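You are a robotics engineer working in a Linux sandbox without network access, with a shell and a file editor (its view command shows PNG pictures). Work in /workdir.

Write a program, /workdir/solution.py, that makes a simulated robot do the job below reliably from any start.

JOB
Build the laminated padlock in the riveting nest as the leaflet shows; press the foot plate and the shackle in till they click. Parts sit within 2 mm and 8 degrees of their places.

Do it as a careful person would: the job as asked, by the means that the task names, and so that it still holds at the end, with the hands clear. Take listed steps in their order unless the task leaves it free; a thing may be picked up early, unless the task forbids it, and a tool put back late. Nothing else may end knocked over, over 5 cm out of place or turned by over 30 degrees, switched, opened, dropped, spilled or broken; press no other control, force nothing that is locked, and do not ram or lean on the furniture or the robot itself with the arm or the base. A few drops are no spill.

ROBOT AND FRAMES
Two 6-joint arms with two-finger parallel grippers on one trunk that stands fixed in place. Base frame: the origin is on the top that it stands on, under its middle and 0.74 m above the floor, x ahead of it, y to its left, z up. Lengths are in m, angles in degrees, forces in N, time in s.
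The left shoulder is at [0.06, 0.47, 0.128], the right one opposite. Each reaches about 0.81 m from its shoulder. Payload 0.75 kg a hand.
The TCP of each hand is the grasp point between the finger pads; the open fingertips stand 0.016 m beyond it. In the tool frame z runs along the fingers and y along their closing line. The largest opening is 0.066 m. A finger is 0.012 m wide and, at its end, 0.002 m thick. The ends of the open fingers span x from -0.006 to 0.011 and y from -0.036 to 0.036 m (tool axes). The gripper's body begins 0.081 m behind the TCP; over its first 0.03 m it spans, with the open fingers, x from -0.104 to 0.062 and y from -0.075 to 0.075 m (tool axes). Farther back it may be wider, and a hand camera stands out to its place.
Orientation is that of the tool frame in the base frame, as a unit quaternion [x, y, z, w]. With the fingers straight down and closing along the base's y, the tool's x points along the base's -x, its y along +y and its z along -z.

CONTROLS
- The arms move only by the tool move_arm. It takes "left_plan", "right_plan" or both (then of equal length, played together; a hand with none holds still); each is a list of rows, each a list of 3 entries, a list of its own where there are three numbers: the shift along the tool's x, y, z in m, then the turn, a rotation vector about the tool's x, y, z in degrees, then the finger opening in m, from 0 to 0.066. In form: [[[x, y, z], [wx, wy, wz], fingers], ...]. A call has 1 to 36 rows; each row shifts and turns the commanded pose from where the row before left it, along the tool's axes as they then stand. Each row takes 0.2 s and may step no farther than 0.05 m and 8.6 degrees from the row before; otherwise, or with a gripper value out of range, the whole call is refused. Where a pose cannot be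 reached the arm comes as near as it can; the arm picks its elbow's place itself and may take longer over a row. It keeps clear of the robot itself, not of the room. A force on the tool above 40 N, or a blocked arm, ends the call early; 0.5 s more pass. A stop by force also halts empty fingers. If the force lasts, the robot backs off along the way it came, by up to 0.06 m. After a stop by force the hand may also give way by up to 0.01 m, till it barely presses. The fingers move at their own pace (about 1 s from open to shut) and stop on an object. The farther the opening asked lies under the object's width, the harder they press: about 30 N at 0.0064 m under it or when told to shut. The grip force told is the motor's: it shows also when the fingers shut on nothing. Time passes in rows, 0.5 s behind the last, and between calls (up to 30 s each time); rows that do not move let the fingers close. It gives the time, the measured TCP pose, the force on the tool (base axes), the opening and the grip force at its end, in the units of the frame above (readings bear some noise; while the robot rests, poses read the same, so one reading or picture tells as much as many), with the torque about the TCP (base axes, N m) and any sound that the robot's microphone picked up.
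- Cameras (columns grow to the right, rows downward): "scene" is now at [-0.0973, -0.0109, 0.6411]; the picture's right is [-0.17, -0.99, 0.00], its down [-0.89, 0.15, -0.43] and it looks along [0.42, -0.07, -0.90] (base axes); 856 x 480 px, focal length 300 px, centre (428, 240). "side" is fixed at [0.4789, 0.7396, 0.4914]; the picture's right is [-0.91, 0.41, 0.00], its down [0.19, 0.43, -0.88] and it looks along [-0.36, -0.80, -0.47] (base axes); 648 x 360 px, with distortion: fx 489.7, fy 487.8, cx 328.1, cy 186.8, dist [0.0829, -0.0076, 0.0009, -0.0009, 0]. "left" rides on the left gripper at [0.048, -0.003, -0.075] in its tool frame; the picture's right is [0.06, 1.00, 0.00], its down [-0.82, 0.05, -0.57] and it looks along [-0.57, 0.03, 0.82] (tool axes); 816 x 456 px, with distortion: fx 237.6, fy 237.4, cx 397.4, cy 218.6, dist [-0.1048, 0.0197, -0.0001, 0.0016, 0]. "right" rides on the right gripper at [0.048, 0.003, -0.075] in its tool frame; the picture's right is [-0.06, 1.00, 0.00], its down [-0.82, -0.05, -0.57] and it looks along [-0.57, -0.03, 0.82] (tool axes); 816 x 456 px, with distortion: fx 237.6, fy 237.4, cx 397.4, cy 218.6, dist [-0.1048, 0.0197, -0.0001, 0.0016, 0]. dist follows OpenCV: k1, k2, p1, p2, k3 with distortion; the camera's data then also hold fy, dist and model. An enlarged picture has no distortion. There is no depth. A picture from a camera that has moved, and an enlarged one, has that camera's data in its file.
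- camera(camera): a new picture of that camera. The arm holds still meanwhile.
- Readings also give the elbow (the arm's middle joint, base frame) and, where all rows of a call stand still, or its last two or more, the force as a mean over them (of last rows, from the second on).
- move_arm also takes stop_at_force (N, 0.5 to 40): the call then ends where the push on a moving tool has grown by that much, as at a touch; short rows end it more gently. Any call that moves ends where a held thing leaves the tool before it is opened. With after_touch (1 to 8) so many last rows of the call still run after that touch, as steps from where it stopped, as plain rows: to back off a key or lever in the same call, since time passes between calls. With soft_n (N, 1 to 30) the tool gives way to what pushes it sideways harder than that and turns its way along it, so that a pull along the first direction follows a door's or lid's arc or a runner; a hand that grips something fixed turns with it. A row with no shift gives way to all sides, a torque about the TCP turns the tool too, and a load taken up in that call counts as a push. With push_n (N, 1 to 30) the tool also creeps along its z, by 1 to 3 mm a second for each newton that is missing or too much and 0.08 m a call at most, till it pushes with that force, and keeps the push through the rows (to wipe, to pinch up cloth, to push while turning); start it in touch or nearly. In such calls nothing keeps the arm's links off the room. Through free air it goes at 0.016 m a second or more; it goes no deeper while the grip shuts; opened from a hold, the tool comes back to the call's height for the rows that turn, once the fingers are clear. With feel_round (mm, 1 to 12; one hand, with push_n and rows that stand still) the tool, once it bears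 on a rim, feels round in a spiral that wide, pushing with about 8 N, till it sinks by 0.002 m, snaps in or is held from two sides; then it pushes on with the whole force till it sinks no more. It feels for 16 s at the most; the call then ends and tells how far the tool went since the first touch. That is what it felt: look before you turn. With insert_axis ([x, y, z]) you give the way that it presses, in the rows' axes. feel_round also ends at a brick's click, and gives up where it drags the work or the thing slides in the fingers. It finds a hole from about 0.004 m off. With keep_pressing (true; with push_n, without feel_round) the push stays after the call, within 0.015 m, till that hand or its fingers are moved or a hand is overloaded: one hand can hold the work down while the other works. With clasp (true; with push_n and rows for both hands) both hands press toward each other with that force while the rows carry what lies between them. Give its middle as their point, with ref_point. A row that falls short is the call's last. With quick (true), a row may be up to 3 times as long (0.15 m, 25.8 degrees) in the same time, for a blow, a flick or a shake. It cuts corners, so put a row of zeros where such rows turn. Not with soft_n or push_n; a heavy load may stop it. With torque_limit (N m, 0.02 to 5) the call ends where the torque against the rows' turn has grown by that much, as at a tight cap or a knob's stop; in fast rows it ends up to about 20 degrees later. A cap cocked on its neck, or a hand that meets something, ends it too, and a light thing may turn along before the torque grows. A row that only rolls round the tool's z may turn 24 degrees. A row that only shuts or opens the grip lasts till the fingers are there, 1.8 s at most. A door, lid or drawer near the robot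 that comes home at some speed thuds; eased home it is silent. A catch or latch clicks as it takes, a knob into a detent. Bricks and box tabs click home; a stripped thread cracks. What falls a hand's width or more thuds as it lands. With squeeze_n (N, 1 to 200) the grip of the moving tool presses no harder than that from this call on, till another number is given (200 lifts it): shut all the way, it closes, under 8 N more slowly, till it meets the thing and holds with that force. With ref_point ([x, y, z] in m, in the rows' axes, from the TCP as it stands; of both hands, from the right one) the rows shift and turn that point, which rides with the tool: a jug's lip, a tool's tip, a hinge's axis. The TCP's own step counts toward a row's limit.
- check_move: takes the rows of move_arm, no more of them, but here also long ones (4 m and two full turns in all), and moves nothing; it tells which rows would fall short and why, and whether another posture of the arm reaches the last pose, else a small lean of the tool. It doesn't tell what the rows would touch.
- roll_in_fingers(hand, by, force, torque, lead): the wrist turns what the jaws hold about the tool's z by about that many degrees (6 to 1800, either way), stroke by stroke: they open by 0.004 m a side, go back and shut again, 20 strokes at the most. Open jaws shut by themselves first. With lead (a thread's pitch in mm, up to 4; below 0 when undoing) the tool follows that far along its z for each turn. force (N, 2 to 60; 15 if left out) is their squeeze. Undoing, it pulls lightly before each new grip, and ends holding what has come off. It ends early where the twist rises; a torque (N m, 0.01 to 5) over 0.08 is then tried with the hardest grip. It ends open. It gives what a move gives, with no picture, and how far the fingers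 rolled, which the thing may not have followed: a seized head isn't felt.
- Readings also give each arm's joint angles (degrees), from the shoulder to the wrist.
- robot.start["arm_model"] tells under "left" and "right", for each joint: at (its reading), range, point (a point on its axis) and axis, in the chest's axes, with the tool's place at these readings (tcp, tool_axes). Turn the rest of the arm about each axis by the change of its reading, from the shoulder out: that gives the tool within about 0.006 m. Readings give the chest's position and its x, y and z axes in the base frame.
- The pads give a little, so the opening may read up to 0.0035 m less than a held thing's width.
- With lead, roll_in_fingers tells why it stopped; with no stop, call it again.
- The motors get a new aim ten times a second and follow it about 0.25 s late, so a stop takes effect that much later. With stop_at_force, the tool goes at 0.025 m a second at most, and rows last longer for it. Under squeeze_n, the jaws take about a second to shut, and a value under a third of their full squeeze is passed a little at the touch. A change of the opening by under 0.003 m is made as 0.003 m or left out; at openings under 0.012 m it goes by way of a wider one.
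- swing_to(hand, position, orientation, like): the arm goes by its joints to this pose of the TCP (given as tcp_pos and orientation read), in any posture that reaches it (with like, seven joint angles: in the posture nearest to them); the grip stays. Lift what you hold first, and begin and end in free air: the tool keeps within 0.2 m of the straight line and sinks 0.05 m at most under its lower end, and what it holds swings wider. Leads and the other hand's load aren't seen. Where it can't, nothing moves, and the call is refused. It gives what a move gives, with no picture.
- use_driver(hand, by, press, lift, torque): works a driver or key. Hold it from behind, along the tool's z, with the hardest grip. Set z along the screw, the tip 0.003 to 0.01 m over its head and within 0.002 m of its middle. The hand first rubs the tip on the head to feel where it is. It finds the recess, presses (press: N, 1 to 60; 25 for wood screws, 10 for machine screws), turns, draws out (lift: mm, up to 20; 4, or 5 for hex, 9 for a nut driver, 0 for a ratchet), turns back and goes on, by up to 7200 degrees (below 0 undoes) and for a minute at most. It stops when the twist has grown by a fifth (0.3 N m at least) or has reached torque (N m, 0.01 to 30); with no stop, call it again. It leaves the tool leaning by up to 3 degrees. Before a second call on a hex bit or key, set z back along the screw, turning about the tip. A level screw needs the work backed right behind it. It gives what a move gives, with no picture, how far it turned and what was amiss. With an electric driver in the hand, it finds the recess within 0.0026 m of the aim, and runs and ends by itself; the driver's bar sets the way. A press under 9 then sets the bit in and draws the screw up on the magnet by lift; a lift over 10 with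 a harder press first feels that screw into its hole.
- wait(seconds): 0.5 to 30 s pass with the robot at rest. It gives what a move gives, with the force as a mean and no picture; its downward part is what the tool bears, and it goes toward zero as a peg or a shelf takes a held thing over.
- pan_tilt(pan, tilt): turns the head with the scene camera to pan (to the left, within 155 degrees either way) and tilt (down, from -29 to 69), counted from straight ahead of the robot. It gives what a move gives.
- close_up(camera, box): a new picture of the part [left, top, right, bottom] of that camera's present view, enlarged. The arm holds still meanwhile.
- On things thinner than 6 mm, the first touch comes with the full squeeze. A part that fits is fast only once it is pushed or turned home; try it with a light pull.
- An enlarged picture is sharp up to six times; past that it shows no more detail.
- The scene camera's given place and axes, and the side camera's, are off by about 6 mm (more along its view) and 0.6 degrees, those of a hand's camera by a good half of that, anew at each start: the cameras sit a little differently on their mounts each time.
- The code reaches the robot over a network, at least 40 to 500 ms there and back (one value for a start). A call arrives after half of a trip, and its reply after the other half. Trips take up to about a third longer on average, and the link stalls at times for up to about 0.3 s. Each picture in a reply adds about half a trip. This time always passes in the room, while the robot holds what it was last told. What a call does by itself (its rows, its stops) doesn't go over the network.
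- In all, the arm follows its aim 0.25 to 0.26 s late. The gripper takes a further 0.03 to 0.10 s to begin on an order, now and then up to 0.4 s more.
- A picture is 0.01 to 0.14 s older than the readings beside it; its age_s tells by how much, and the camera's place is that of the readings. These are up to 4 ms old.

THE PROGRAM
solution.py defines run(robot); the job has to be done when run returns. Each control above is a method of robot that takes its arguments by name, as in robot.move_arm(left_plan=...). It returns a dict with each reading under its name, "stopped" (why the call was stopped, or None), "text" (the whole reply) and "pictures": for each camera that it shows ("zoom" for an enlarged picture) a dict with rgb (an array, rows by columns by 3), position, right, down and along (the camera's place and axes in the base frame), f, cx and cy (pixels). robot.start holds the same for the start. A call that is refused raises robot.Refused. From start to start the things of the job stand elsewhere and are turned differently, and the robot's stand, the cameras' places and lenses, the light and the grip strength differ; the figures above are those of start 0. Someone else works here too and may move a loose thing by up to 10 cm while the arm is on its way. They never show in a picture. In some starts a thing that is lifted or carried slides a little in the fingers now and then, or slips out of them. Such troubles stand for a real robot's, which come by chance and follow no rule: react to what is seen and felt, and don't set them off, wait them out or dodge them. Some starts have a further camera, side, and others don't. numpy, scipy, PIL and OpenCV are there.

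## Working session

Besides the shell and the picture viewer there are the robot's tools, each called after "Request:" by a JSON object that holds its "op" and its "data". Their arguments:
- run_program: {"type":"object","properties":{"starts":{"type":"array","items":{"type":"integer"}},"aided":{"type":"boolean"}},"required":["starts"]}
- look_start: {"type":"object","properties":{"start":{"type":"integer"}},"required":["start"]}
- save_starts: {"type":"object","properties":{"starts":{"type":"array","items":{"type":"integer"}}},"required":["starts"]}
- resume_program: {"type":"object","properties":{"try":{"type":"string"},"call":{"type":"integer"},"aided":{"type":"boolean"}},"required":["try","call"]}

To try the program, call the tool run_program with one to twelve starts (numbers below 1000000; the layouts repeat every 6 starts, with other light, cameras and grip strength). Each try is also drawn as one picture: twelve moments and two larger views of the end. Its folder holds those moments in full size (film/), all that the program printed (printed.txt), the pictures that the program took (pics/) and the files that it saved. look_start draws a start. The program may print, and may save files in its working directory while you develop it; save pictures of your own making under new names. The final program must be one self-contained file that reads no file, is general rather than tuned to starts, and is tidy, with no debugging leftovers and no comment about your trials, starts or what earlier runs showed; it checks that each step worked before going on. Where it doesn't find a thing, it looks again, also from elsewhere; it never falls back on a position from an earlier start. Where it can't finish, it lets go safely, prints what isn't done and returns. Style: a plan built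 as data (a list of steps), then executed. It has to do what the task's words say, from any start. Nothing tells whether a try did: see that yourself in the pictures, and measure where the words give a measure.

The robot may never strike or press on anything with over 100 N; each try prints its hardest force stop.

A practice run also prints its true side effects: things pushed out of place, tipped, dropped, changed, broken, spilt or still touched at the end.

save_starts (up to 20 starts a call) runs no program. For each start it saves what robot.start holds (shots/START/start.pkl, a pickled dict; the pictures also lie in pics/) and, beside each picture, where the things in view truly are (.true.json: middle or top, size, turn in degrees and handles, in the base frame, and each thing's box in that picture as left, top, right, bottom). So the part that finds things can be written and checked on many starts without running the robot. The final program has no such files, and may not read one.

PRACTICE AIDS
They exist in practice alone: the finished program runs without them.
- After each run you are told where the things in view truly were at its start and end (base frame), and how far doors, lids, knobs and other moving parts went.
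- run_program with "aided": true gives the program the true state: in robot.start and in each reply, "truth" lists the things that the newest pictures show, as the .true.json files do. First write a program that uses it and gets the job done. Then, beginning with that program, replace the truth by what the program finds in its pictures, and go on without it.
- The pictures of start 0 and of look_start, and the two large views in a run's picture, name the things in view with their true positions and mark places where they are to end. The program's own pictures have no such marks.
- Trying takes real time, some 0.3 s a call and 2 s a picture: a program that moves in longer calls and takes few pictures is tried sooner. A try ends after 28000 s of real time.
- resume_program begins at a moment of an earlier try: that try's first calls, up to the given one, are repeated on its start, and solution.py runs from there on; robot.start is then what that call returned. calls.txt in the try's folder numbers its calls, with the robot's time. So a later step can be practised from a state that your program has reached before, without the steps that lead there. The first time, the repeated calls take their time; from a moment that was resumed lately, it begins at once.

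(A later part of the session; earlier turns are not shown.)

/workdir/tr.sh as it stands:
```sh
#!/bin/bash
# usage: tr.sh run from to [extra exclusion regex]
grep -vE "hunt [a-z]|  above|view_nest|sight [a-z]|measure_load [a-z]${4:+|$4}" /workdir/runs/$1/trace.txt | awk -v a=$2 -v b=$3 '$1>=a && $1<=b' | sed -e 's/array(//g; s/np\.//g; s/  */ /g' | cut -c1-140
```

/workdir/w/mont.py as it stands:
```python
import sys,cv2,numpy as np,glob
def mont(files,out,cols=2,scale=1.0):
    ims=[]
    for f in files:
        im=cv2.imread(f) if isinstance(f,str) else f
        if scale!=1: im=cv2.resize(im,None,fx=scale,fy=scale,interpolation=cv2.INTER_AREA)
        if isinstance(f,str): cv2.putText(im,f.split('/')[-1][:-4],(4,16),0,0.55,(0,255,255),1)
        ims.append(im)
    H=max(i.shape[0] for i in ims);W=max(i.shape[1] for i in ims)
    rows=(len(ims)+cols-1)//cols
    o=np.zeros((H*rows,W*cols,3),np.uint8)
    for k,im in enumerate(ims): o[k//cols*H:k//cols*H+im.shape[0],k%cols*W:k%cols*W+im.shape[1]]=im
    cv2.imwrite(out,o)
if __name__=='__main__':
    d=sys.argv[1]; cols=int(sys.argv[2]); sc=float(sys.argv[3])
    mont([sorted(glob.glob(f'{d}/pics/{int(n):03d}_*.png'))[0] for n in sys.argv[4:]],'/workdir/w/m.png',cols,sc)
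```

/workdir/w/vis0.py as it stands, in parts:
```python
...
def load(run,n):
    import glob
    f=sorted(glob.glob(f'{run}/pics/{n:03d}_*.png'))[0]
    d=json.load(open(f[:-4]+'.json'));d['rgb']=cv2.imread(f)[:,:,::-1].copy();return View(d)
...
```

Request:
{"op": "run_program", "data": {"starts": [48,49,50,51,52,53,54,55,56,57,58,59]}}

```text
start 48: the program ran to its end; ended at 880 s after 667 calls; force stops 0; side effects: none; picture: runs/039_start48/film.png
truly, at the start (base frame, m): padlock bumper middle [0.198, 0.227, 0.006], turned 78.0 degrees; bore plate middle [0.025, -0.305, 0.02], turned 175.0 degrees; bore plate middle [0.034, -0.244, 0.02], turned 170.0 degrees; bore plate middle [0.043, -0.182, 0.02], turned 173.0 degrees; bore plate middle [0.052, -0.121, 0.02], turned 169.0 degrees; latch plate middle [0.26, -0.254, 0.02], turned -167.0 degrees; latch plate middle [0.25, -0.193, 0.02], turned -172.0 degrees; latch plate middle [0.24, -0.132, 0.02], turned -169.0 degrees; shackle plate middle [0.229, -0.071, 0.02], turned -173.0 degrees; shackle plate middle [0.219, -0.01, 0.02], turned -167.0 degrees; padlock core middle [0.198, 0.064, 0.011], turned 108.0 degrees; padlock cam middle [0.106, 0.221, 0.006], turned 103.0 degrees; locking dog middle [0.159, 0.305, 0.006], turned 73.0 degrees; locking dog middle [0.028, 0.297, 0.006], turned 61.0 degrees; riveted foot plate middle [0.304, 0.237, 0.022], turned 111.0 degrees; padlock shackle middle [0.025, 0.144, 0.043], turned 77.0 degrees
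truly, at the end (base frame, m): padlock bumper middle [0.105, 0.005, 0.02], turned 90.0 degrees; bore plate middle [0.105, 0.005, 0.035], turned 90.0 degrees; bore plate middle [0.105, 0.005, 0.023], turned 90.0 degrees; bore plate middle [0.105, 0.005, 0.027], turned 90.0 degrees; bore plate middle [0.105, 0.005, 0.031], turned 90.0 degrees; latch plate middle [0.105, 0.005, 0.039], turned -90.0 degrees; latch plate middle [0.106, 0.005, 0.043], turned -90.0 degrees; latch plate middle [0.105, 0.005, 0.047], turned -90.0 degrees; shackle plate middle [0.105, 0.005, 0.051], turned -90.0 degrees; shackle plate middle [0.105, 0.005, 0.055], turned -90.0 degrees; padlock core middle [0.105, 0.005, 0.031], turned 90.0 degrees; padlock cam middle [0.105, 0.005, 0.042], turned 90.0 degrees; locking dog middle [0.105, -0.006, 0.042], turned 90.0 degrees; locking dog middle [0.105, 0.015, 0.042], turned 90.0 degrees; riveted foot plate middle [0.105, 0.005, 0.038], turned 90.0 degrees; padlock shackle middle [0.105, 0.005, 0.074], turned 90.0 degrees
The padlock is built.

start 49: the program ran to its end; ended at 707 s after 620 calls; force stops 0; side effects: none; picture: runs/039_start49/film.png
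truly, at the start (base frame, m): padlock bumper middle [0.308, 0.133, 0.006], turned 97.0 degrees; bore plate middle [0.099, -0.313, 0.02], turned -151.0 degrees; bore plate middle [0.072, -0.258, 0.02], turned -156.0 degrees; bore plate middle [0.045, -0.202, 0.02], turned -153.0 degrees; bore plate middle [0.018, -0.146, 0.02], turned -157.0 degrees; latch plate middle [0.214, -0.29, 0.02], turned -172.0 degrees; latch plate middle [0.209, -0.228, 0.02], turned -177.0 degrees; latch plate middle [0.203, -0.167, 0.02], turned -174.0 degrees; shackle plate middle [0.198, -0.105, 0.02], turned -178.0 degrees; shackle plate middle [0.193, -0.043, 0.02], turned -172.0 degrees; padlock core middle [0.09, 0.154, 0.011], turned 92.0 degrees; padlock cam middle [0.212, 0.156, 0.006], turned 120.0 degrees; locking dog middle [0.078, 0.263, 0.006], turned 59.0 degrees; locking dog middle [0.193, 0.227, 0.006], turned 75.0 degrees; riveted foot plate middle [0.15, 0.253, 0.022], turned 87.0 degrees; padlock shackle middle [-0.002, 0.246, 0.043], turned 111.0 degrees
truly, at the end (base frame, m): padlock bumper middle [0.105, 0.005, 0.02], turned 90.0 degrees; bore plate middle [0.105, 0.005, 0.034], turned -90.0 degrees; bore plate middle [0.105, 0.005, 0.022], turned -90.0 degrees; bore plate middle [0.105, 0.005, 0.026], turned -90.0 degrees; bore plate middle [0.105, 0.005, 0.03], turned -90.0 degrees; latch plate middle [0.105, 0.004, 0.038], turned -90.0 degrees; latch plate middle [0.106, 0.005, 0.042], turned -90.0 degrees; latch plate middle [0.105, 0.005, 0.046], turned -90.0 degrees; shackle plate middle [0.105, 0.005, 0.05], turned -90.0 degrees; shackle plate middle [0.105, 0.005, 0.054], turned -90.0 degrees; padlock core middle [0.105, 0.005, 0.031], turned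 90.0 degrees; padlock cam middle [0.105, 0.006, 0.042], turned 90.0 degrees; locking dog middle [0.105, 0.015, 0.042], turned 90.0 degrees; locking dog middle [0.105, -0.006, 0.042], turned 90.0 degrees; riveted foot plate middle [0.105, 0.005, 0.038], turned 90.0 degrees; padlock shackle middle [0.105, 0.005, 0.074], turned 90.0 degrees
The padlock is built.

start 50: the program ran to its end; ended at 779 s after 632 calls; force stops 0; side effects: none; picture: runs/039_start50/film.png
truly, at the start (base frame, m): padlock bumper middle [0.133, 0.219, 0.006], turned 98.0 degrees; bore plate middle [0.064, -0.29, 0.02], turned -175.0 degrees; bore plate middle [0.062, -0.228, 0.02], turned 180.0 degrees; bore plate middle [0.06, -0.166, 0.02], turned -177.0 degrees; bore plate middle [0.058, -0.104, 0.02], turned 179.0 degrees; latch plate middle [0.297, -0.214, 0.02], turned -168.0 degrees; latch plate middle [0.287, -0.152, 0.02], turned -173.0 degrees; latch plate middle [0.277, -0.091, 0.02], turned -170.0 degrees; shackle plate middle [0.267, -0.03, 0.02], turned -174.0 degrees; shackle plate middle [0.257, 0.031, 0.02], turned -168.0 degrees; padlock core middle [0.26, 0.101, 0.011], turned 120.0 degrees; padlock cam middle [0.259, 0.23, 0.006], turned 105.0 degrees; locking dog middle [0.178, 0.323, 0.006], turned 46.0 degrees; locking dog middle [0.258, 0.306, 0.006], turned 121.0 degrees; riveted foot plate middle [0.345, 0.295, 0.022], turned 101.0 degrees; padlock shackle middle [0.003, 0.201, 0.043], turned 74.0 degrees
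truly, at the end (base frame, m): padlock bumper middle [0.155, 0.055, 0.02], turned 90.0 degrees; bore plate middle [0.155, 0.055, 0.022], turned -91.0 degrees; bore plate middle [0.155, 0.055, 0.026], turned -90.0 degrees; bore plate middle [0.156, 0.055, 0.03], turned -90.0 degrees; bore plate middle [0.156, 0.055, 0.034], turned 90.0 degrees; latch plate middle [0.156, 0.055, 0.038], turned -90.0 degrees; latch plate middle [0.155, 0.054, 0.042], turned -90.0 degrees; latch plate middle [0.155, 0.054, 0.046], turned -90.0 degrees; shackle plate middle [0.156, 0.054, 0.05], turned -90.0 degrees; shackle plate middle [0.155, 0.054, 0.054], turned -90.0 degrees; padlock core middle [0.155, 0.055, 0.031], turned 90.0 degrees; padlock cam middle [0.155, 0.055, 0.042], turned 90.0 degrees; locking dog middle [0.155, 0.044, 0.042], turned 90.0 degrees; locking dog middle [0.155, 0.065, 0.042], turned 90.0 degrees; riveted foot plate middle [0.155, 0.055, 0.038], turned 90.0 degrees; padlock shackle middle [0.155, 0.055, 0.074], turned 90.0 degrees
The padlock is built.

start 51: the program ran to its end; ended at 2297 s after 1260 calls; force stops 5, the hardest at 49 N; side effects: none; picture: runs/039_start51/film.png
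truly, at the start (base frame, m): padlock bumper middle [0.082, -0.101, 0.006], turned -102.0 degrees; bore plate middle [0.325, 0.225, 0.02], turned -2.0 degrees; bore plate middle [0.32, 0.164, 0.02], turned -7.0 degrees; bore plate middle [0.315, 0.102, 0.02], turned -4.0 degrees; bore plate middle [0.31, 0.04, 0.02], turned -8.0 degrees; latch plate middle [0.072, 0.332, 0.02], turned 0.0 degrees; latch plate middle [0.069, 0.27, 0.02], turned -5.0 degrees; latch plate middle [0.066, 0.208, 0.02], turned -2.0 degrees; shackle plate middle [0.063, 0.146, 0.02], turned -6.0 degrees; shackle plate middle [0.06, 0.084, 0.02], turned 0.0 degrees; padlock core middle [0.234, -0.131, 0.011], turned -106.0 degrees; padlock cam middle [0.272, -0.147, 0.006], turned -55.0 degrees; locking dog middle [0.114, -0.248, 0.006], turned -97.0 degrees; locking dog middle [0.155, -0.39, 0.006], turned -50.0 degrees; riveted foot plate middle [0.097, -0.315, 0.022], turned -62.0 degrees; padlock shackle middle [0.265, -0.286, 0.043], turned -112.0 degrees
truly, at the end (base frame, m): padlock bumper middle [0.195, -0.005, 0.02], turned -90.0 degrees; bore plate middle [0.196, -0.005, 0.022], turned -90.0 degrees; bore plate middle [0.196, -0.005, 0.026], turned -90.0 degrees; bore plate middle [0.196, -0.005, 0.03], turned -90.0 degrees; bore plate middle [0.195, -0.005, 0.034], turned -90.0 degrees; latch plate middle [0.072, 0.332, 0.02], turned 0.0 degrees; latch plate middle [0.196, -0.006, 0.038], turned -90.0 degrees; latch plate middle [0.192, 0.227, 0.002], turned -90.0 degrees; shackle plate middle [0.063, 0.146, 0.02], turned -6.0 degrees; shackle plate middle [0.06, 0.084, 0.02], turned 0.0 degrees; padlock core middle [0.195, -0.005, 0.031], turned -90.0 degrees; padlock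 cam middle [0.195, -0.004, 0.043], turned -90.0 degrees; locking dog middle [0.195, 0.005, 0.042], turned -90.0 degrees; locking dog middle [0.195, -0.016, 0.044], turned 90.0 degrees; riveted foot plate middle [0.195, -0.005, 0.038], turned -90.0 degrees; padlock shackle middle [0.268, -0.287, 0.043], turned -112.0 degrees
put bumper: it doesn't go down
STOPPED 478 stopped (right hand): the force on the tool passed its limit at 49 N (the readings are from after the stop); the commanded pose is now the measured one
STOPPED 479 stopped (right hand): the force on the tool passed its limit at 48 N (the readings are from after the stop); the commanded pose is now the measured one
STOPPED 481 stopped (right hand): the force on the tool passed its limit at 42 N (the readings are from after the stop); the commanded pose is now the measured one
STOPPED 483 stopped (right hand): the force on the tool passed its limit at 46 N (the readings are from after the stop); the commanded pose is now the measured one
STOPPED 485 stopped (right hand): the force on the tool passed its limit at 48 N (the readings are from after the stop); the commanded pose is now the measured one
put dog: the fingers don't get down beside it
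put dog: it doesn't sit in its place
put latch plate: it doesn't go down
put latch plate: it doesn't go down
put latch plate: it doesn't go down
put latch plate: it doesn't go down
put latch plate: it doesn't go down
put latch plate: it doesn't go down
put latch plate: it doesn't go down
put latch plate: it doesn't go down
Not done: put latch plate, put latch plate, put shackle plate, put shackle plate, put shackle, press shackle, clear

start 52: the program ran to its end; ended at 883 s after 671 calls; force stops 0; side effects: none; picture: runs/039_start52/film.png
truly, at the start (base frame, m): padlock bumper middle [0.178, 0.21, 0.006], turned 103.0 degrees; bore plate middle [0.093, -0.311, 0.02], turned -143.0 degrees; bore plate middle [0.059, -0.26, 0.02], turned -148.0 degrees; bore plate middle [0.024, -0.208, 0.02], turned -145.0 degrees; bore plate middle [-0.01, -0.157, 0.02], turned -149.0 degrees; latch plate middle [0.193, -0.344, 0.02], turned 162.0 degrees; latch plate middle [0.215, -0.286, 0.02], turned 157.0 degrees; latch plate middle [0.238, -0.228, 0.02], turned 160.0 degrees; shackle plate middle [0.26, -0.171, 0.02], turned 156.0 degrees; shackle plate middle [0.283, -0.113, 0.02], turned 162.0 degrees; padlock core middle [0.108, 0.18, 0.011], turned 121.0 degrees; padlock cam middle [0.066, 0.114, 0.006], turned 118.0 degrees; locking dog middle [0.049, 0.288, 0.006], turned 70.0 degrees; locking dog middle [-0.013, 0.369, 0.006], turned 106.0 degrees; riveted foot plate middle [0.226, 0.299, 0.022], turned 87.0 degrees; padlock shackle middle [0.017, 0.197, 0.043], turned 76.0 degrees
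truly, at the end (base frame, m): padlock bumper middle [0.105, 0.005, 0.02], turned 90.0 degrees; bore plate middle [0.105, 0.004, 0.022], turned -90.0 degrees; bore plate middle [0.105, 0.005, 0.026], turned -90.0 degrees; bore plate middle [0.105, 0.005, 0.03], turned -90.0 degrees; bore plate middle [0.105, 0.005, 0.034], turned -90.0 degrees; latch plate middle [0.105, 0.004, 0.038], turned -90.0 degrees; latch plate middle [0.105, 0.005, 0.042], turned -90.0 degrees; latch plate middle [0.105, 0.005, 0.046], turned -90.0 degrees; shackle plate middle [0.105, 0.004, 0.05], turned -90.0 degrees; shackle plate middle [0.106, 0.004, 0.054], turned -90.0 degrees; padlock core middle [0.105, 0.005, 0.031], turned 90.0 degrees; padlock cam middle [0.105, 0.005, 0.042], turned 90.0 degrees; locking dog middle [0.105, 0.015, 0.042], turned 90.0 degrees; riveted foot plate middle [0.105, 0.005, 0.038], turned 90.0 degrees; padlock shackle middle [0.105, 0.005, 0.074], turned 90.0 degrees; long plate rest middle [0.238, -0.228, 0.009], turned 69.0 degrees
The padlock is built.

start 53: the program ran to its end; ended at 925 s after 698 calls; force stops 0; side effects: none; picture: runs/039_start53/film.png
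truly, at the start (base frame, m): padlock bumper middle [0.299, 0.078, 0.006], turned 116.0 degrees; bore plate middle [0.014, -0.298, 0.02], turned 176.0 degrees; bore plate middle [0.021, -0.237, 0.02], turned 171.0 degrees; bore plate middle [0.028, -0.175, 0.02], turned 174.0 degrees; bore plate middle [0.036, -0.114, 0.02], turned 170.0 degrees; latch plate middle [0.29, -0.409, 0.02], turned -162.0 degrees; latch plate middle [0.274, -0.349, 0.02], turned -167.0 degrees; latch plate middle [0.258, -0.289, 0.02], turned -164.0 degrees; shackle plate middle [0.242, -0.229, 0.02], turned -168.0 degrees; shackle plate middle [0.227, -0.169, 0.02], turned -162.0 degrees; padlock core middle [-0.008, 0.168, 0.011], turned 61.0 degrees; padlock cam middle [0.21, 0.226, 0.006], turned 115.0 degrees; locking dog middle [0.151, 0.258, 0.006], turned 72.0 degrees; locking dog middle [-0.024, 0.249, 0.006], turned 114.0 degrees; riveted foot plate middle [0.278, 0.182, 0.022], turned 70.0 degrees; padlock shackle middle [0.047, 0.278, 0.043], turned 96.0 degrees
truly, at the end (base frame, m): padlock bumper middle [0.105, 0.005, 0.02], turned 90.0 degrees; bore plate middle [0.105, 0.005, 0.022], turned 90.0 degrees; bore plate middle [0.106, 0.005, 0.026], turned 90.0 degrees; bore plate middle [0.106, 0.005, 0.03], turned 90.0 degrees; bore plate middle [0.105, 0.004, 0.034], turned 90.0 degrees; latch plate middle [0.105, 0.004, 0.038], turned -90.0 degrees; latch plate middle [0.106, 0.005, 0.042], turned -90.0 degrees; latch plate middle [0.105, 0.004, 0.046], turned -90.0 degrees; shackle plate middle [0.105, 0.005, 0.05], turned -90.0 degrees; shackle plate middle [0.105, 0.004, 0.054], turned -90.0 degrees; padlock core middle [0.105, 0.005, 0.031], turned 90.0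 degrees; padlock cam middle [0.105, 0.005, 0.042], turned 90.0 degrees; locking dog middle [0.105, 0.015, 0.042], turned 90.0 degrees; locking dog middle [0.105, -0.006, 0.042], turned 90.0 degrees; riveted foot plate middle [0.105, 0.005, 0.038], turned 90.0 degrees; padlock shackle middle [0.105, 0.005, 0.074], turned 90.0 degrees
put bore plate: it doesn't go down
The padlock is built.

start 54: the program ran to its end; ended at 864 s after 661 calls; force stops 0; side effects: none; picture: runs/039_start54/film.png
truly, at the start (base frame, m): padlock bumper middle [0.198, 0.227, 0.006], turned 78.0 degrees; bore plate middle [0.025, -0.305, 0.02], turned 175.0 degrees; bore plate middle [0.034, -0.244, 0.02], turned 170.0 degrees; bore plate middle [0.043, -0.182, 0.02], turned 173.0 degrees; bore plate middle [0.052, -0.121, 0.02], turned 169.0 degrees; latch plate middle [0.26, -0.254, 0.02], turned -167.0 degrees; latch plate middle [0.25, -0.193, 0.02], turned -172.0 degrees; latch plate middle [0.24, -0.132, 0.02], turned -169.0 degrees; shackle plate middle [0.229, -0.071, 0.02], turned -173.0 degrees; shackle plate middle [0.219, -0.01, 0.02], turned -167.0 degrees; padlock core middle [0.198, 0.064, 0.011], turned 108.0 degrees; padlock cam middle [0.106, 0.221, 0.006], turned 103.0 degrees; locking dog middle [0.159, 0.305, 0.006], turned 73.0 degrees; locking dog middle [0.028, 0.297, 0.006], turned 61.0 degrees; riveted foot plate middle [0.304, 0.237, 0.022], turned 111.0 degrees; padlock shackle middle [0.025, 0.144, 0.043], turned 77.0 degrees
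truly, at the end (base frame, m): padlock bumper middle [0.105, 0.005, 0.02], turned 90.0 degrees; bore plate middle [0.105, 0.005, 0.034], turned 90.0 degrees; bore plate middle [0.105, 0.005, 0.022], turned 90.0 degrees; bore plate middle [0.105, 0.005, 0.026], turned 90.0 degrees; bore plate middle [0.105, 0.005, 0.03], turned 90.0 degrees; latch plate middle [0.105, 0.005, 0.038], turned -90.0 degrees; latch plate middle [0.105, 0.005, 0.042], turned -90.0 degrees; latch plate middle [0.105, 0.004, 0.046], turned -90.0 degrees; shackle plate middle [0.105, 0.004, 0.05], turned -90.0 degrees; shackle plate middle [0.105, 0.004, 0.054], turned -90.0 degrees; padlock core middle [0.105, 0.005, 0.031], turned 90.0 degrees; padlock cam middle [0.105, 0.005, 0.042], turned 90.0 degrees; locking dog middle [0.105, -0.006, 0.042], turned 90.0 degrees; locking dog middle [0.105, 0.015, 0.042], turned 90.0 degrees; riveted foot plate middle [0.105, 0.005, 0.038], turned 90.0 degrees; padlock shackle middle [0.105, 0.005, 0.074], turned 90.0 degrees
put bumper: it can't be made out from close by
The padlock is built.

start 55: the program ran to its end; ended at 692 s after 614 calls; force stops 0; side effects: none; picture: runs/039_start55/film.png
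truly, at the start (base frame, m): padlock bumper middle [0.308, 0.133, 0.006], turned 97.0 degrees; bore plate middle [0.099, -0.313, 0.02], turned -151.0 degrees; bore plate middle [0.072, -0.258, 0.02], turned -156.0 degrees; bore plate middle [0.045, -0.202, 0.02], turned -153.0 degrees; bore plate middle [0.018, -0.146, 0.02], turned -157.0 degrees; latch plate middle [0.214, -0.29, 0.02], turned -172.0 degrees; latch plate middle [0.209, -0.228, 0.02], turned -177.0 degrees; latch plate middle [0.203, -0.167, 0.02], turned -174.0 degrees; shackle plate middle [0.198, -0.105, 0.02], turned -178.0 degrees; shackle plate middle [0.193, -0.043, 0.02], turned -172.0 degrees; padlock core middle [0.09, 0.154, 0.011], turned 92.0 degrees; padlock cam middle [0.212, 0.156, 0.006], turned 120.0 degrees; locking dog middle [0.078, 0.263, 0.006], turned 59.0 degrees; locking dog middle [0.193, 0.227, 0.006], turned 75.0 degrees; riveted foot plate middle [0.15, 0.253, 0.022], turned 87.0 degrees; padlock shackle middle [-0.002, 0.246, 0.043], turned 111.0 degrees
truly, at the end (base frame, m): padlock bumper middle [0.105, 0.005, 0.02], turned 90.0 degrees; bore plate middle [0.105, 0.004, 0.034], turned -90.0 degrees; bore plate middle [0.105, 0.005, 0.022], turned -90.0 degrees; bore plate middle [0.105, 0.005, 0.026], turned -90.0 degrees; bore plate middle [0.105, 0.005, 0.03], turned -90.0 degrees; latch plate middle [0.105, 0.004, 0.038], turned -90.0 degrees; latch plate middle [0.106, 0.005, 0.042], turned -90.0 degrees; latch plate middle [0.106, 0.005, 0.046], turned -90.0 degrees; shackle plate middle [0.105, 0.005, 0.05], turned -90.0 degrees; shackle plate middle [0.105, 0.004, 0.054], turned -90.0 degrees; padlock core middle [0.105, 0.005, 0.031], turned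 90.0 degrees; padlock cam middle [0.105, 0.005, 0.042], turned 90.0 degrees; locking dog middle [0.105, 0.015, 0.042], turned 90.0 degrees; locking dog middle [0.105, -0.006, 0.042], turned 90.0 degrees; riveted foot plate middle [0.105, 0.005, 0.038], turned 90.0 degrees; padlock shackle middle [0.105, 0.005, 0.074], turned 90.0 degrees
The padlock is built.

start 56: the program ran to its end; ended at 785 s after 646 calls; force stops 0; side effects: none; picture: runs/039_start56/film.png
truly, at the start (base frame, m): padlock bumper middle [0.133, 0.219, 0.006], turned 98.0 degrees; bore plate middle [0.064, -0.29, 0.02], turned -175.0 degrees; bore plate middle [0.062, -0.228, 0.02], turned 180.0 degrees; bore plate middle [0.06, -0.166, 0.02], turned -177.0 degrees; bore plate middle [0.058, -0.104, 0.02], turned 179.0 degrees; latch plate middle [0.297, -0.214, 0.02], turned -168.0 degrees; latch plate middle [0.287, -0.152, 0.02], turned -173.0 degrees; latch plate middle [0.277, -0.091, 0.02], turned -170.0 degrees; shackle plate middle [0.267, -0.03, 0.02], turned -174.0 degrees; shackle plate middle [0.257, 0.031, 0.02], turned -168.0 degrees; padlock core middle [0.26, 0.101, 0.011], turned 120.0 degrees; padlock cam middle [0.259, 0.23, 0.006], turned 105.0 degrees; locking dog middle [0.178, 0.323, 0.006], turned 46.0 degrees; locking dog middle [0.258, 0.306, 0.006], turned 121.0 degrees; riveted foot plate middle [0.345, 0.295, 0.022], turned 101.0 degrees; padlock shackle middle [0.003, 0.201, 0.043], turned 74.0 degrees
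truly, at the end (base frame, m): padlock bumper middle [0.155, 0.055, 0.02], turned 90.0 degrees; bore plate middle [0.155, 0.055, 0.022], turned -90.0 degrees; bore plate middle [0.155, 0.055, 0.026], turned -90.0 degrees; bore plate middle [0.155, 0.055, 0.03], turned -90.0 degrees; bore plate middle [0.155, 0.055, 0.034], turned 90.0 degrees; latch plate middle [0.156, 0.054, 0.038], turned -90.0 degrees; latch plate middle [0.156, 0.054, 0.042], turned -90.0 degrees; latch plate middle [0.156, 0.054, 0.046], turned -90.0 degrees; shackle plate middle [0.155, 0.055, 0.05], turned -90.0 degrees; shackle plate middle [0.155, 0.055, 0.054], turned -90.0 degrees; padlock core middle [0.155, 0.055, 0.031], turned 90.0 degrees; padlock cam middle [0.155, 0.055, 0.042], turned 90.0 degrees; locking dog middle [0.155, 0.044, 0.042], turned 90.0 degrees; locking dog middle [0.155, 0.065, 0.042], turned 89.0 degrees; riveted foot plate middle [0.155, 0.055, 0.038], turned 90.0 degrees; padlock shackle middle [0.155, 0.055, 0.074], turned 90.0 degrees
put foot plate: it can't be made out from close by
The padlock is built.

start 57: the program ran to its end; ended at 1227 s after 735 calls; force stops 3, the hardest at 46 N; side effects: none; picture: runs/039_start57/film.png
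truly, at the start (base frame, m): padlock bumper middle [0.082, -0.101, 0.006], turned -102.0 degrees; bore plate middle [0.325, 0.225, 0.02], turned -2.0 degrees; bore plate middle [0.32, 0.164, 0.02], turned -7.0 degrees; bore plate middle [0.315, 0.102, 0.02], turned -4.0 degrees; bore plate middle [0.31, 0.04, 0.02], turned -8.0 degrees; latch plate middle [0.072, 0.332, 0.02], turned 0.0 degrees; latch plate middle [0.069, 0.27, 0.02], turned -5.0 degrees; latch plate middle [0.066, 0.208, 0.02], turned -2.0 degrees; shackle plate middle [0.063, 0.146, 0.02], turned -6.0 degrees; shackle plate middle [0.06, 0.084, 0.02], turned 0.0 degrees; padlock core middle [0.234, -0.131, 0.011], turned -106.0 degrees; padlock cam middle [0.272, -0.147, 0.006], turned -55.0 degrees; locking dog middle [0.114, -0.248, 0.006], turned -97.0 degrees; locking dog middle [0.155, -0.39, 0.006], turned -50.0 degrees; riveted foot plate middle [0.097, -0.315, 0.022], turned -62.0 degrees; padlock shackle middle [0.265, -0.286, 0.043], turned -112.0 degrees
truly, at the end (base frame, m): padlock bumper middle [0.195, -0.005, 0.02], turned -90.0 degrees; bore plate middle [0.194, -0.005, 0.022], turned -90.0 degrees; bore plate middle [0.195, -0.005, 0.026], turned -90.0 degrees; bore plate middle [0.194, -0.005, 0.03], turned -90.0 degrees; bore plate middle [0.195, -0.005, 0.034], turned -90.0 degrees; latch plate middle [0.195, -0.004, 0.046], turned -90.0 degrees; latch plate middle [0.195, -0.004, 0.038], turned -90.0 degrees; latch plate middle [0.194, -0.005, 0.042], turned -90.0 degrees; shackle plate middle [0.195, -0.005, 0.05], turned -90.0 degrees; shackle plate middle [0.195, -0.005, 0.054], turned -90.0 degrees; padlock core middle [0.195, -0.005, 0.031], turned -90.0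 degrees; padlock cam middle [0.195, -0.005, 0.042], turned -90.0 degrees; riveted foot plate middle [0.195, -0.005, 0.038], turned -90.0 degrees; padlock shackle middle [0.195, -0.005, 0.074], turned -90.0 degrees; shackle stand middle [0.266, -0.285, 0.012], turned -112.0 degrees; deadlock forend middle [0.3, 0.715, 0.023], turned -90.0 degrees
STOPPED 415 stopped (right hand): the force on the tool passed its limit at 41 N (the readings are from after the stop); the commanded pose is now the measured one
STOPPED 417 stopped (right hand): the force on the tool passed its limit at 43 N (the readings are from after the stop); the commanded pose is now the measured one
STOPPED 419 stopped (right hand): the force on the tool passed its limit at 46 N (the readings are from after the stop); the commanded pose is now the measured one
put dog: the fingers don't get down beside it
The padlock is built.

start 58: the program ran to its end; ended at 1273 s after 592 calls; force stops 16, the hardest at 74 N; side effects: none; picture: runs/039_start58/film.png
truly, at the start (base frame, m): padlock bumper middle [0.178, 0.21, 0.006], turned 103.0 degrees; bore plate middle [0.093, -0.311, 0.02], turned -143.0 degrees; bore plate middle [0.059, -0.26, 0.02], turned -148.0 degrees; bore plate middle [0.024, -0.208, 0.02], turned -145.0 degrees; bore plate middle [-0.01, -0.157, 0.02], turned -149.0 degrees; latch plate middle [0.193, -0.344, 0.02], turned 162.0 degrees; latch plate middle [0.215, -0.286, 0.02], turned 157.0 degrees; latch plate middle [0.238, -0.228, 0.02], turned 160.0 degrees; shackle plate middle [0.26, -0.171, 0.02], turned 156.0 degrees; shackle plate middle [0.283, -0.113, 0.02], turned 162.0 degrees; padlock core middle [0.108, 0.18, 0.011], turned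 121.0 degrees; padlock cam middle [0.066, 0.114, 0.006], turned 118.0 degrees; locking dog middle [0.049, 0.288, 0.006], turned 70.0 degrees; locking dog middle [-0.013, 0.369, 0.006], turned 106.0 degrees; riveted foot plate middle [0.226, 0.299, 0.022], turned 87.0 degrees; padlock shackle middle [0.017, 0.197, 0.043], turned 76.0 degrees
truly, at the end (base frame, m): padlock bumper middle [0.197, -0.17, 0.006], turned 99.0 degrees; bore plate middle [0.197, -0.17, 0.008], turned -81.0 degrees; bore plate middle [0.197, -0.17, 0.012], turned -81.0 degrees; bore plate middle [0.2, -0.171, 0.037], turned -80.0 degrees; bore plate middle [0.105, 0.005, 0.016], turned -89.0 degrees; latch plate middle [0.193, -0.344, 0.02], turned 162.0 degrees; latch plate middle [0.215, -0.286, 0.02], turned 157.0 degrees; latch plate middle [0.238, -0.228, 0.02], turned 160.0 degrees; shackle plate middle [0.261, -0.171, 0.02], turned 156.0 degrees; shackle plate middle [0.283, -0.113, 0.02], turned 162.0 degrees; padlock core middle [0.198, -0.17, 0.017], turned 99.0 degrees; padlock cam middle [0.066, 0.114, 0.006], turned 118.0 degrees; locking dog middle [0.049, 0.288, 0.006], turned 70.0 degrees; locking dog middle [-0.013, 0.369, 0.006], turned 106.0 degrees; riveted foot plate middle [0.198, -0.17, 0.024], turned 99.0 degrees; padlock shackle middle [0.017, 0.197, 0.043], turned 76.0 degrees
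d one
STOPPED 357 stopped (right hand): the force on the tool passed its limit at 74 N (the readings are from after the stop); the commanded pose is now the measured one
STOPPED 358 stopped (right hand): the force on the tool passed its limit at 48 N (the readings are from after the stop); the commanded pose is now the measured one
STOPPED 359 stopped (right hand): the force on the tool passed its limit at 48 N (the readings are from after the stop); the commanded pose is now the measured one
STOPPED 360 stopped (right hand): the force on the tool passed its limit at 54 N (the readings are from after the stop); the commanded pose is now the measured one
STOPPED 388 stopped (right hand): the force on the tool passed its limit at 51 N (the readings are from after the stop); the commanded pose is now the measured one
STOPPED 390 stopped (right hand): the force on the tool passed its limit at 44 N (the readings are from after the stop); the commanded pose is now the measured one
STOPPED 392 stopped (right hand): the force on the tool passed its limit at 44 N (the readings are from after the stop); the commanded pose is now the measured one
STOPPED 394 stopped (right hand): the force on the tool passed its limit at 44 N (the readings are from after the stop); the commanded pose is now the measured one
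put bore plate: the fingers don't get down beside it
STOPPED 413 stopped (right hand): the force on the tool passed its limit at 48 N (the readings are from after the stop); the commanded pose is now the measured one
STOPPED 415 stopped (right hand): the force on the tool passed its limit at 50 N (the readings are from after the stop); the commanded pose is now the measured one
STOPPED 417 stopped (right hand): the force on the tool passed its limit at 54 N (the readings are from after the stop); the commanded pose is now the measured one
STOPPED 419 stopped (right hand): the force on the tool passed its limit at 51 N (the readings are from after the stop); the commanded pose is now the measured one
put bore plate: the fingers don't get down beside it
put bore plate: it doesn't sit in its place
put bore plate: it can't be made out from close by
put bore plate: the fingers didn't close on it
put bore plate: it can't be made out from close by
put bore plate: it can't be made out from close by
Not done: put bore plate, put latch plate, put cam, put dog, put dog, put latch plate, put latch plate, put shackle plate, put shackle plate, put shackle, press shackle, clear

start 59: the program ran to its end; ended at 700 s after 636 calls; force stops 0; side effects: none; picture: runs/039_start59/film.png
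truly, at the start (base frame, m): padlock bumper middle [0.299, 0.078, 0.006], turned 116.0 degrees; bore plate middle [0.014, -0.298, 0.02], turned 176.0 degrees; bore plate middle [0.021, -0.237, 0.02], turned 171.0 degrees; bore plate middle [0.028, -0.175, 0.02], turned 174.0 degrees; bore plate middle [0.036, -0.114, 0.02], turned 170.0 degrees; latch plate middle [0.29, -0.409, 0.02], turned -162.0 degrees; latch plate middle [0.274, -0.349, 0.02], turned -167.0 degrees; latch plate middle [0.258, -0.289, 0.02], turned -164.0 degrees; shackle plate middle [0.242, -0.229, 0.02], turned -168.0 degrees; shackle plate middle [0.227, -0.169, 0.02], turned -162.0 degrees; padlock core middle [-0.008, 0.168, 0.011], turned 61.0 degrees; padlock cam middle [0.209, 0.226, 0.006], turned 115.0 degrees; locking dog middle [0.151, 0.258, 0.006], turned 72.0 degrees; locking dog middle [-0.025, 0.249, 0.006], turned 114.0 degrees; riveted foot plate middle [0.278, 0.182, 0.022], turned 70.0 degrees; padlock shackle middle [0.047, 0.278, 0.043], turned 96.0 degrees
truly, at the end (base frame, m): padlock bumper middle [0.105, 0.005, 0.02], turned 90.0 degrees; bore plate middle [0.105, 0.005, 0.022], turned 90.0 degrees; bore plate middle [0.105, 0.005, 0.026], turned 90.0 degrees; bore plate middle [0.105, 0.005, 0.03], turned 90.0 degrees; bore plate middle [0.105, 0.004, 0.034], turned 90.0 degrees; latch plate middle [0.105, 0.004, 0.038], turned -90.0 degrees; latch plate middle [0.106, 0.005, 0.042], turned -90.0 degrees; latch plate middle [0.105, 0.005, 0.046], turned -90.0 degrees; shackle plate middle [0.106, 0.004, 0.05], turned -90.0 degrees; shackle plate middle [0.105, 0.004, 0.054], turned -90.0 degrees; padlock core middle [0.105, 0.005, 0.031], turned 90.0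 degrees; padlock cam middle [0.105, 0.005, 0.042], turned 90.0 degrees; locking dog middle [0.105, 0.015, 0.042], turned 91.0 degrees; locking dog middle [0.105, -0.006, 0.042], turned 90.0 degrees; riveted foot plate middle [0.105, 0.005, 0.038], turned 90.0 degrees; padlock shackle middle [0.105, 0.005, 0.074], turned 90.0 degrees
The padlock is built.
```

```bash
cd /workdir; grep -E "STEP|SETBACK" runs/039_start58/trace.txt | head -30; ./tr.sh 039_start58 255 362 "confirm|survey|find_seat" | head -90
```

```text
0 STEP 0 survey  0.0 t=0 cpu=0
10 STEP 1 calibrate  0.0 t=6 cpu=29
30 STEP 2 put bumper 14 t=60 cpu=34
48 SETBACK it slipped out of the fingers
50 SETBACK it slipped out of the fingers
59 STEP 3 put foot plate 16.5 t=92 cpu=36
113 STEP 4 press foot plate 16.5 t=144 cpu=40
123 STEP 5 put bore plate 20.5 t=157 cpu=40
157 STEP 6 put bore plate 24.5 t=191 cpu=43
188 STEP 7 put core 20.5 t=222 cpu=46
220 STEP 8 put bore plate 28.5 t=256 cpu=49
244 SETBACK it slipped out of the fingers
271 SETBACK it can't be made out from close by
296 SETBACK it can't be made out from close by
305 STEP 9 put bore plate 32.5 t=535 cpu=420
349 SETBACK it slipped out of the fingers
394 SETBACK the fingers don't get down beside it
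419 SETBACK the fingers don't get down beside it
478 SETBACK it doesn't sit in its place
503 SETBACK it can't be made out from close by
537 SETBACK the fingers didn't close on it
563 SETBACK it can't be made out from close by
587 SETBACK it can't be made out from close by
587 SETBACK tried too often
587 STEP 20 clear  0.0 t=1264 cpu=1207
266 hunt ('bore plate', [111.8, 14.5, 45.9]), 'tilt 16')
266 TAKE left bore plate [111.8 14.5 45.9] r440 roll-10 lean29 side-9 rel22 w 32 False doubt 6 room 7
271 sight ('bore plate', '0.43', [111.8, 14.5, 45.9]), True)
271 SETBACK it can't be made out from close by
280 inspect bore plate 0.61 [-0.5 0.3 -2.4 -0.4 -0.2 0.3]
291 hunt ('bore plate', [111.4, 5.1, 43.9]), 'tilt 15')
291 TAKE right bore plate [111.4 5.1 43.9] r460 roll-163 lean-25 side-8 rel33 w 32 False doubt 6 room 7
296 sight ('bore plate', '0.47', [111.4, 5.1, 43.9]), True)
296 SETBACK it can't be made out from close by
305 inspect bore plate 0.57 [-0.1 0.1 -0.1 -0.2 -0. 0.5]
305 STEP 9 put bore plate 32.5 t=535 cpu=420
310 sight ('bore plate', '0.92', [ -9.5, -149.2, 18. ]), False_)
310 TAKE right bore plate [ -9.5 -149.2 18. ] r328 roll-71 lean0 side0 rel0 w 32 True doubt 0 room 7
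314 sight ('bore plate', '0.93', [ -9.7, -148. , 18.1]), False_)
321 land [-0.4 -0.2 -0.1]
329 measure_load ([ 0.1, 0.1, -0.1, 0.1, 0.1, 0.1]), 30.8)
338 land [-1. -0.9 1.7]
347 land [ 0.5 -0. -1.5]
348 STOPPED stopped (right hand): the held thing left the tool; the commanded pose is now the measured one
349 holding NO 10.9
349 SETBACK it slipped out of the fingers
352 STOPPED stopped (right hand): the force on the tool passed its limit at 49 N (the readings are from after the stop); the commanded pose 
353 STOPPED stopped (right hand): the force on the tool passed its limit at 64 N (the readings are from after the stop); the commanded pose 
355 STOPPED stopped (right hand): the force on the tool passed its limit at 59 N (the readings are from after the stop); the commanded pose 
356 STOPPED stopped (right hand): the force on the tool passed its limit at 50 N (the readings are from after the stop); the commanded pose 
357 STOPPED stopped (right hand): the force on the tool passed its limit at 74 N (the readings are from after the stop); the commanded pose 
358 STOPPED stopped (right hand): the force on the tool passed its limit at 48 N (the readings are from after the stop); the commanded pose 
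359 STOPPED stopped (right hand): the force on the tool passed its limit at 48 N (the readings are from after the stop); the commanded pose 
359 land [-13. 0.8 27.1]
360 STOPPED stopped (right hand): the force on the tool passed its limit at 54 N (the readings are from after the stop); the commanded pose 
```

```bash
cd /workdir && grep -E "STEP|SETBACK" runs/039_start51/trace.txt | head -22; ./tr.sh 039_start51 462 560 "confirm|survey|find_seat" | head -70
```

```text
0 STEP 0 survey  0.0 t=0 cpu=0
10 STEP 1 calibrate  0.0 t=8 cpu=28
30 STEP 2 put bumper 14 t=71 cpu=34
83 SETBACK it doesn't go down
135 STEP 3 put foot plate 16.5 t=262 cpu=72
173 STEP 4 press foot plate 16.5 t=315 cpu=75
182 STEP 5 put bore plate 20.5 t=331 cpu=75
216 STEP 6 put bore plate 24.5 t=377 cpu=78
245 STEP 7 put core 20.5 t=414 cpu=80
277 STEP 8 put bore plate 28.5 t=459 cpu=83
318 STEP 9 put bore plate 32.5 t=527 cpu=86
354 STEP 10 put latch plate 36.5 t=576 cpu=89
383 STEP 11 put cam 36.5 t=616 cpu=92
416 STEP 12 put dog 36.5 t=664 cpu=95
450 STEP 13 put dog 36.5 t=711 cpu=98
465 SETBACK it found no way there; nothing moved
485 SETBACK the fingers don't get down beside it
567 SETBACK it doesn't sit in its place
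576 STEP 14 put latch plate 40.5 t=1040 cpu=254
643 SETBACK it doesn't go down
724 SETBACK it doesn't go down
811 SETBACK it doesn't go down
464 sight ('dog', '0.90', [ 155., -394., -1.]), True_)
465 SETBACK it found no way there; nothing moved
465 REFUSED swing_to it found no way there; nothing moved
472 hunt ('dog', [ 154.2, -393.1, 0.4]), 'tilt 5')
472 TAKE right dog [ 154.2 -393.1 0.4] r120 roll2 lean-27 side-1 rel32 w 8 False doubt 0 room 8
476 sight ('dog', '0.79', [ 153.5, -394.8, -1.4]), True_)
478 STOPPED stopped (right hand): the force on the tool passed its limit at 49 N (the readings are from after the stop); the commanded pose 
479 STOPPED stopped (right hand): the force on the tool passed its limit at 48 N (the readings are from after the stop); the commanded pose 
481 STOPPED stopped (right hand): the force on the tool passed its limit at 42 N (the readings are from after the stop); the commanded pose 
483 STOPPED stopped (right hand): the force on the tool passed its limit at 46 N (the readings are from after the stop); the commanded pose 
485 STOPPED stopped (right hand): the force on the tool passed its limit at 48 N (the readings are from after the stop); the commanded pose 
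485 land [-14.8 0.7 21.6]
485 SETBACK the fingers don't get down beside it
497 hunt ('dog', [ 152.1, -394. , -1.6]), 'tilt 1')
497 TAKE right dog [ 152.1 -394. -1.6] r119 roll1 lean-21 side10 rel24 w 8 False doubt 4 room 6
501 sight ('dog', '0.89', [ 153.7, -395.7, -1.3]), True)
510 land [0.9 0.1 1.1]
523 land [-0.2 -0.2 -0.1]
527 put_aside ([ 200. , -220. , 0.3]), 'tilt 0')
531 sight ('dog', '0.70', [ 200. , -219.2, 0.5]), False_)
537 hunt ('dog', [ 198.4, -217.6, -0.9]), 'tilt 0')
537 TAKE right dog [ 198.4 -217.6 -0.9] r287 roll-85 lean0 side0 rel0 w 14 True doubt 0 room 82
541 sight ('dog', '0.93', [ 202.7, -221.8, -1.2]), True_)
546 land [-0.2 0.2 -0.4]
553 measure_load ([-0.5, -0. , 0.9, 0.1, -0.6, 0.2]), 12.9)
558 land [0.3 0.2 0.5]
```

```bash
cd /workdir && ./tr.sh 039_start58 220 266 "survey|find_seat" | head -40; cat w/zm.py; python3 - <<'EOF'
import pickle
for r,a,b in (('039_start58',236,352),('039_start51',545,645)):
    L=pickle.load(open('/workdir/runs/%s/log.pkl'%r,'rb'))['log'];n=0;out=[]
    for l in L:
        if l['t']=='call':
            n+=1
            if a<=n<=b and l['control']=='close_up': out.append(n)
    print(r,out)
EOF
```

```text
220 inspect core 0.75 [-0.4 0.2 0.8 -0.3 -0.4 0.2]
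220 STEP 8 put bore plate 28.5 t=256 cpu=49
225 sight ('bore plate', '0.92', [ 24.5, -200.8, 18. ]), False_)
225 TAKE right bore plate [ 24.5 -200.8 18. ] r271 roll-62 lean0 side0 rel0 w 32 True doubt 0 room 6
229 sight ('bore plate', '0.91', [ 24.6, -200. , 18.1]), False_)
232 land [-0.1 0.3 0.1]
240 measure_load ([ 0.3, 0.1, -2.6, 0. , -0.1, -0.1]), 30.8)
243 STOPPED stopped (right hand): the held thing left the tool; the commanded pose is now the measured one
244 SETBACK it slipped out of the fingers
254 inspect bore plate 0.55 [-0. 0.1 -0.6 -0.3 -0.9 0.3]
262 confirm 0.61+0.57 [111.8 14.6 45.9] tilt 15
262 confirm 0.61+0.57 [111.8 14.5 45.9] tilt 16
262 confirm 0.59+0.43 [106.7 11.6 33.7] tilt 75
266 confirm 0.68+0.78 [106.2 11.2 25.9] tilt 0
266 confirm 0.67+0.58 [108.1 15.1 32.2] tilt 9
266 confirm 0.62+0.41 [99.2 -7.3 36.5] tilt 63
266 confirm 0.61+0.48 [106.7 5.3 36.5] tilt 30
266 confirm 0.61+0.47 [113.2 10.8 55.6] tilt 14
266 confirm 0.61+0.69 [106.7 10.8 31.9] tilt 15
266 confirm 0.68+0.75 [105.8 10.8 25.5] tilt 0
266 confirm 0.67+0.63 [113.4 9.3 29.4] tilt 14
266 confirm 0.62+0.40 [ 99.5 -10.1 32.5] tilt 61
266 hunt ('bore plate', [111.8, 14.5, 45.9]), 'tilt 16')
266 TAKE left bore plate [111.8 14.5 45.9] r440 roll-10 lean29 side-9 rel22 w 32 False doubt 6 room 7
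# usage: zm.py cols size half run:call ...   raw crop round the nest
from lib import *
cols,size,half=int(sys.argv[1]),int(sys.argv[2]),float(sys.argv[3]);ims=[];L={}
for a in sys.argv[4:]:
    r,n=a.split(':');run=rundir(r);n=int(n)
    if run not in L: L[run]=getlog(run)['log']
    l=max((l for l in L[run] if l['t']=='sight' and l['n']==n and l['kind']=='nest'),key=lambda l:l['score'])
    v=viewof(run,l);im=cv2.resize(v.rgb[:,:,::-1].copy(),None,fx=2,fy=2,interpolation=cv2.INTER_CUBIC)
    ims.append(label(crop(v,im,Shape((2*half,2*half,10),0,'',[],None),l['pose']@upright(z=38),size,2,0),a))
mont(ims,'/workdir/w/m.png',cols)
039_start58 [240, 241, 254, 258, 262, 266, 271, 280, 284, 288, 291, 296, 305, 310, 314, 329, 330]
039_start51 [553, 554, 567, 576, 598, 602, 614, 615]
```

```bash
cd /workdir && awk '$1>=553 && $1<=645' runs/039_start51/trace.txt | grep -vE "view_nest|sight [a-z]|measure_load [a-z]" | sed -e 's/array(//g; s/np\.//g; s/  */ /g' | cut -c1-140 | head -60
```

```text
553 measure_load ([-0.5, -0. , 0.9, 0.1, -0.6, 0.2]), 12.9)
554 find_seat latch plate 0.71 [-0. 0.1 0.4 -0. -0.1 0. ]
554 find_seat latch plate 0.61 [-0.5 0.1 -0.1 0. 0. 0. ]
558 land [0.3 0.2 0.5]
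559 above [-0.5 -0.1 1.3 0.1 0.1 0.1]
559 above [-0.5 -0.1 1.3 0.1 0.1 0.1]
559 above [-0.5 -0.1 1.3 0.1 0.1 0.1]
567 inspect dog 0.48 [ 0.4 -0.2 2.9 0.2 0.6 0.1]
567 SETBACK it doesn't sit in its place
576 inspect dog 0.47 [ 0. -0.4 2.6 0.7 0.2 0.2]
576 STEP 14 put latch plate 40.5 t=1040 cpu=254
587 land [0.2 0. 0.4]
591 shake ((1.5,), {})
598 sight ('latch plate', '0.85', [ 75. , 202.3, 18.7]), False_)
598 TAKE left latch plate [ 75. 202.3 18.7] r267 roll84 lean0 side0 rel0 w 32 True doubt 0 room 7
602 sight ('latch plate', '0.81', [ 74.3, 202.8, 18.3]), False_)
607 land [-0.3 0.1 0.3]
614 measure_load ([ 0.3, 0. , -0.2, 0.2, 0.3, -0.2]), 30.9)
617 land [ 0.3 -0.6 -0.7]
618 above [-0.8 -0. 13.2 -0.3 0.6 0.1]
618 above [-0.8 -0. 13.2 -0.3 0.6 0.1]
619 above [ 0.2 0.4 5.9 -0. -0. 0.1]
621 shake ((1.0,), {})
621 above [ 0.4 0.3 7.8 0.3 -0.3 0.1]
622 above [ 0.2 0.3 5.8 0.3 -0.3 0.1]
624 shake ((1.125,), {})
624 above [ 0.7 0.7 6.9 0.8 -0.5 -0.1]
625 above [ 0.6 0.4 6.4 0.2 -0.2 -0.3]
627 shake ((1.25,), {})
627 above [ 0.6 0.2 7.5 0.4 -0.4 -0.1]
628 above [ 0.4 0.8 6.4 0. -0.5 -0.1]
630 shake ((1.375,), {})
630 above [ 0.8 0.6 7.8 0.3 -0.6 -0.3]
631 above [ 0.4 0.6 6.4 0.2 -0.4 0.1]
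633 shake ((1.5,), {})
633 above [ 0.8 0.4 7.6 0.5 -0.6 0.1]
634 above [ 0.6 0.3 6.9 0.4 -0.4 0.1]
636 shake ((1.625,), {})
636 above [ 0.6 0.3 8.1 0.7 -0.7 -0.1]
637 above [ 0.6 0.1 6.3 0.2 -0.5 -0.1]
639 shake ((1.75,), {})
639 above [ 0.9 0.4 7.5 0.6 -0.6 -0.1]
640 above [ 0.5 -0. 6.4 -0. -0.5 -0.1]
642 shake ((1.875,), {})
643 SETBACK it doesn't go down
```

```bash
cd /workdir/w && cat ../src/[a-e]_*.py > cur.py && cat lib.py | head -60 && python3 zm.py 4 400 36 039_start58:241 039_start58:254 039_start58:305 039_start58:330 039_start51:554 039_start51:567 039_start51:576 039_start51:615
```

```text
import sys,glob,json,pickle,os
sys.path.insert(0,'/workdir/w')
from mont import mont
from plot import plot
for f in sorted(glob.glob('/workdir/src/[a-e]_*.py')): exec(compile(open(f).read(),f,'exec'))
np.set_printoptions(precision=2,suppress=True,linewidth=200)
def loadpic(f,camera=None,solids=()):
    d=json.load(open(f[:-4]+'.json'));d['rgb']=cv2.imread(f)[:,:,::-1].copy();v=View(d,camera_pose(d) if camera is None else camera,solids);v.file=f
    return v
def rundir(r): return r if os.path.isdir(r) else sorted(glob.glob('/workdir/runs/%s*'%r))[0]
_IDX={}
def picfile(run,l):
    if run not in _IDX: _IDX[run]=[(f[:-5]+'.png',json.load(open(f))) for f in sorted(glob.glob(run+'/pics/*zoom.json'),key=lambda f:int(f.split('/')[-1].split('_')[0]))]
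    k=l['key'];return min(_IDX[run],key=lambda e:abs(e[1]['f']-k[0])+abs(e[1]['cx']-k[1])+abs(e[1]['cy']-k[2])+1e4*np.abs(np.array(e[1]['position'])-k[3]).sum())[0]
def viewof(run,l): return loadpic(picfile(run,l),l['camera'],l['sol'])
def getlog(run): return pickle.load(open(rundir(run)+'/log.pkl','rb'))
def px(v,P): return v.pixels(carry(inverse(v.camera),P))
def draw(v,shape,pose,im=None,col=(0,0,255),up=1):
    if im is None: im=cv2.resize(v.rgb[:,:,::-1].copy(),None,fx=up,fy=up,interpolation=cv2.INTER_CUBIC)
    c=inverse(v.camera)@pose;P=carry(c,shape.seen_from(inverse(c)[:3,3])[0]);P=P[~hidden(P,v.hulls(()))]
    for u in (v.pixels(P)+.5)*up-.5: cv2.circle(im,(int(round(u[0]*16)),int(round(u[1]*16))),14,col,-1,cv2.LINE_AA,4)
    return im
def crop(v,im,shape,pose,size=400,up=1,margin=2):
    u=px(v,carry(pose,shape.box(margin)))*up;c=(u.min(0)+u.max(0))/2;h=(u.max(0)-u.min(0)).max()/2
    M=np.array([[size/2/h,0,size/2-c[0]*size/2/h],[0,size/2/h,size/2-c[1]*size/2/h]])
    return cv2.warpAffine(im,M,(size,size),flags=cv2.INTER_AREA if h>size/2 else cv2.INTER_LINEAR)
def label(im,t):
    cv2.putText(im,t,(4,16),0,0.5,(0,255,255),1);return im
```

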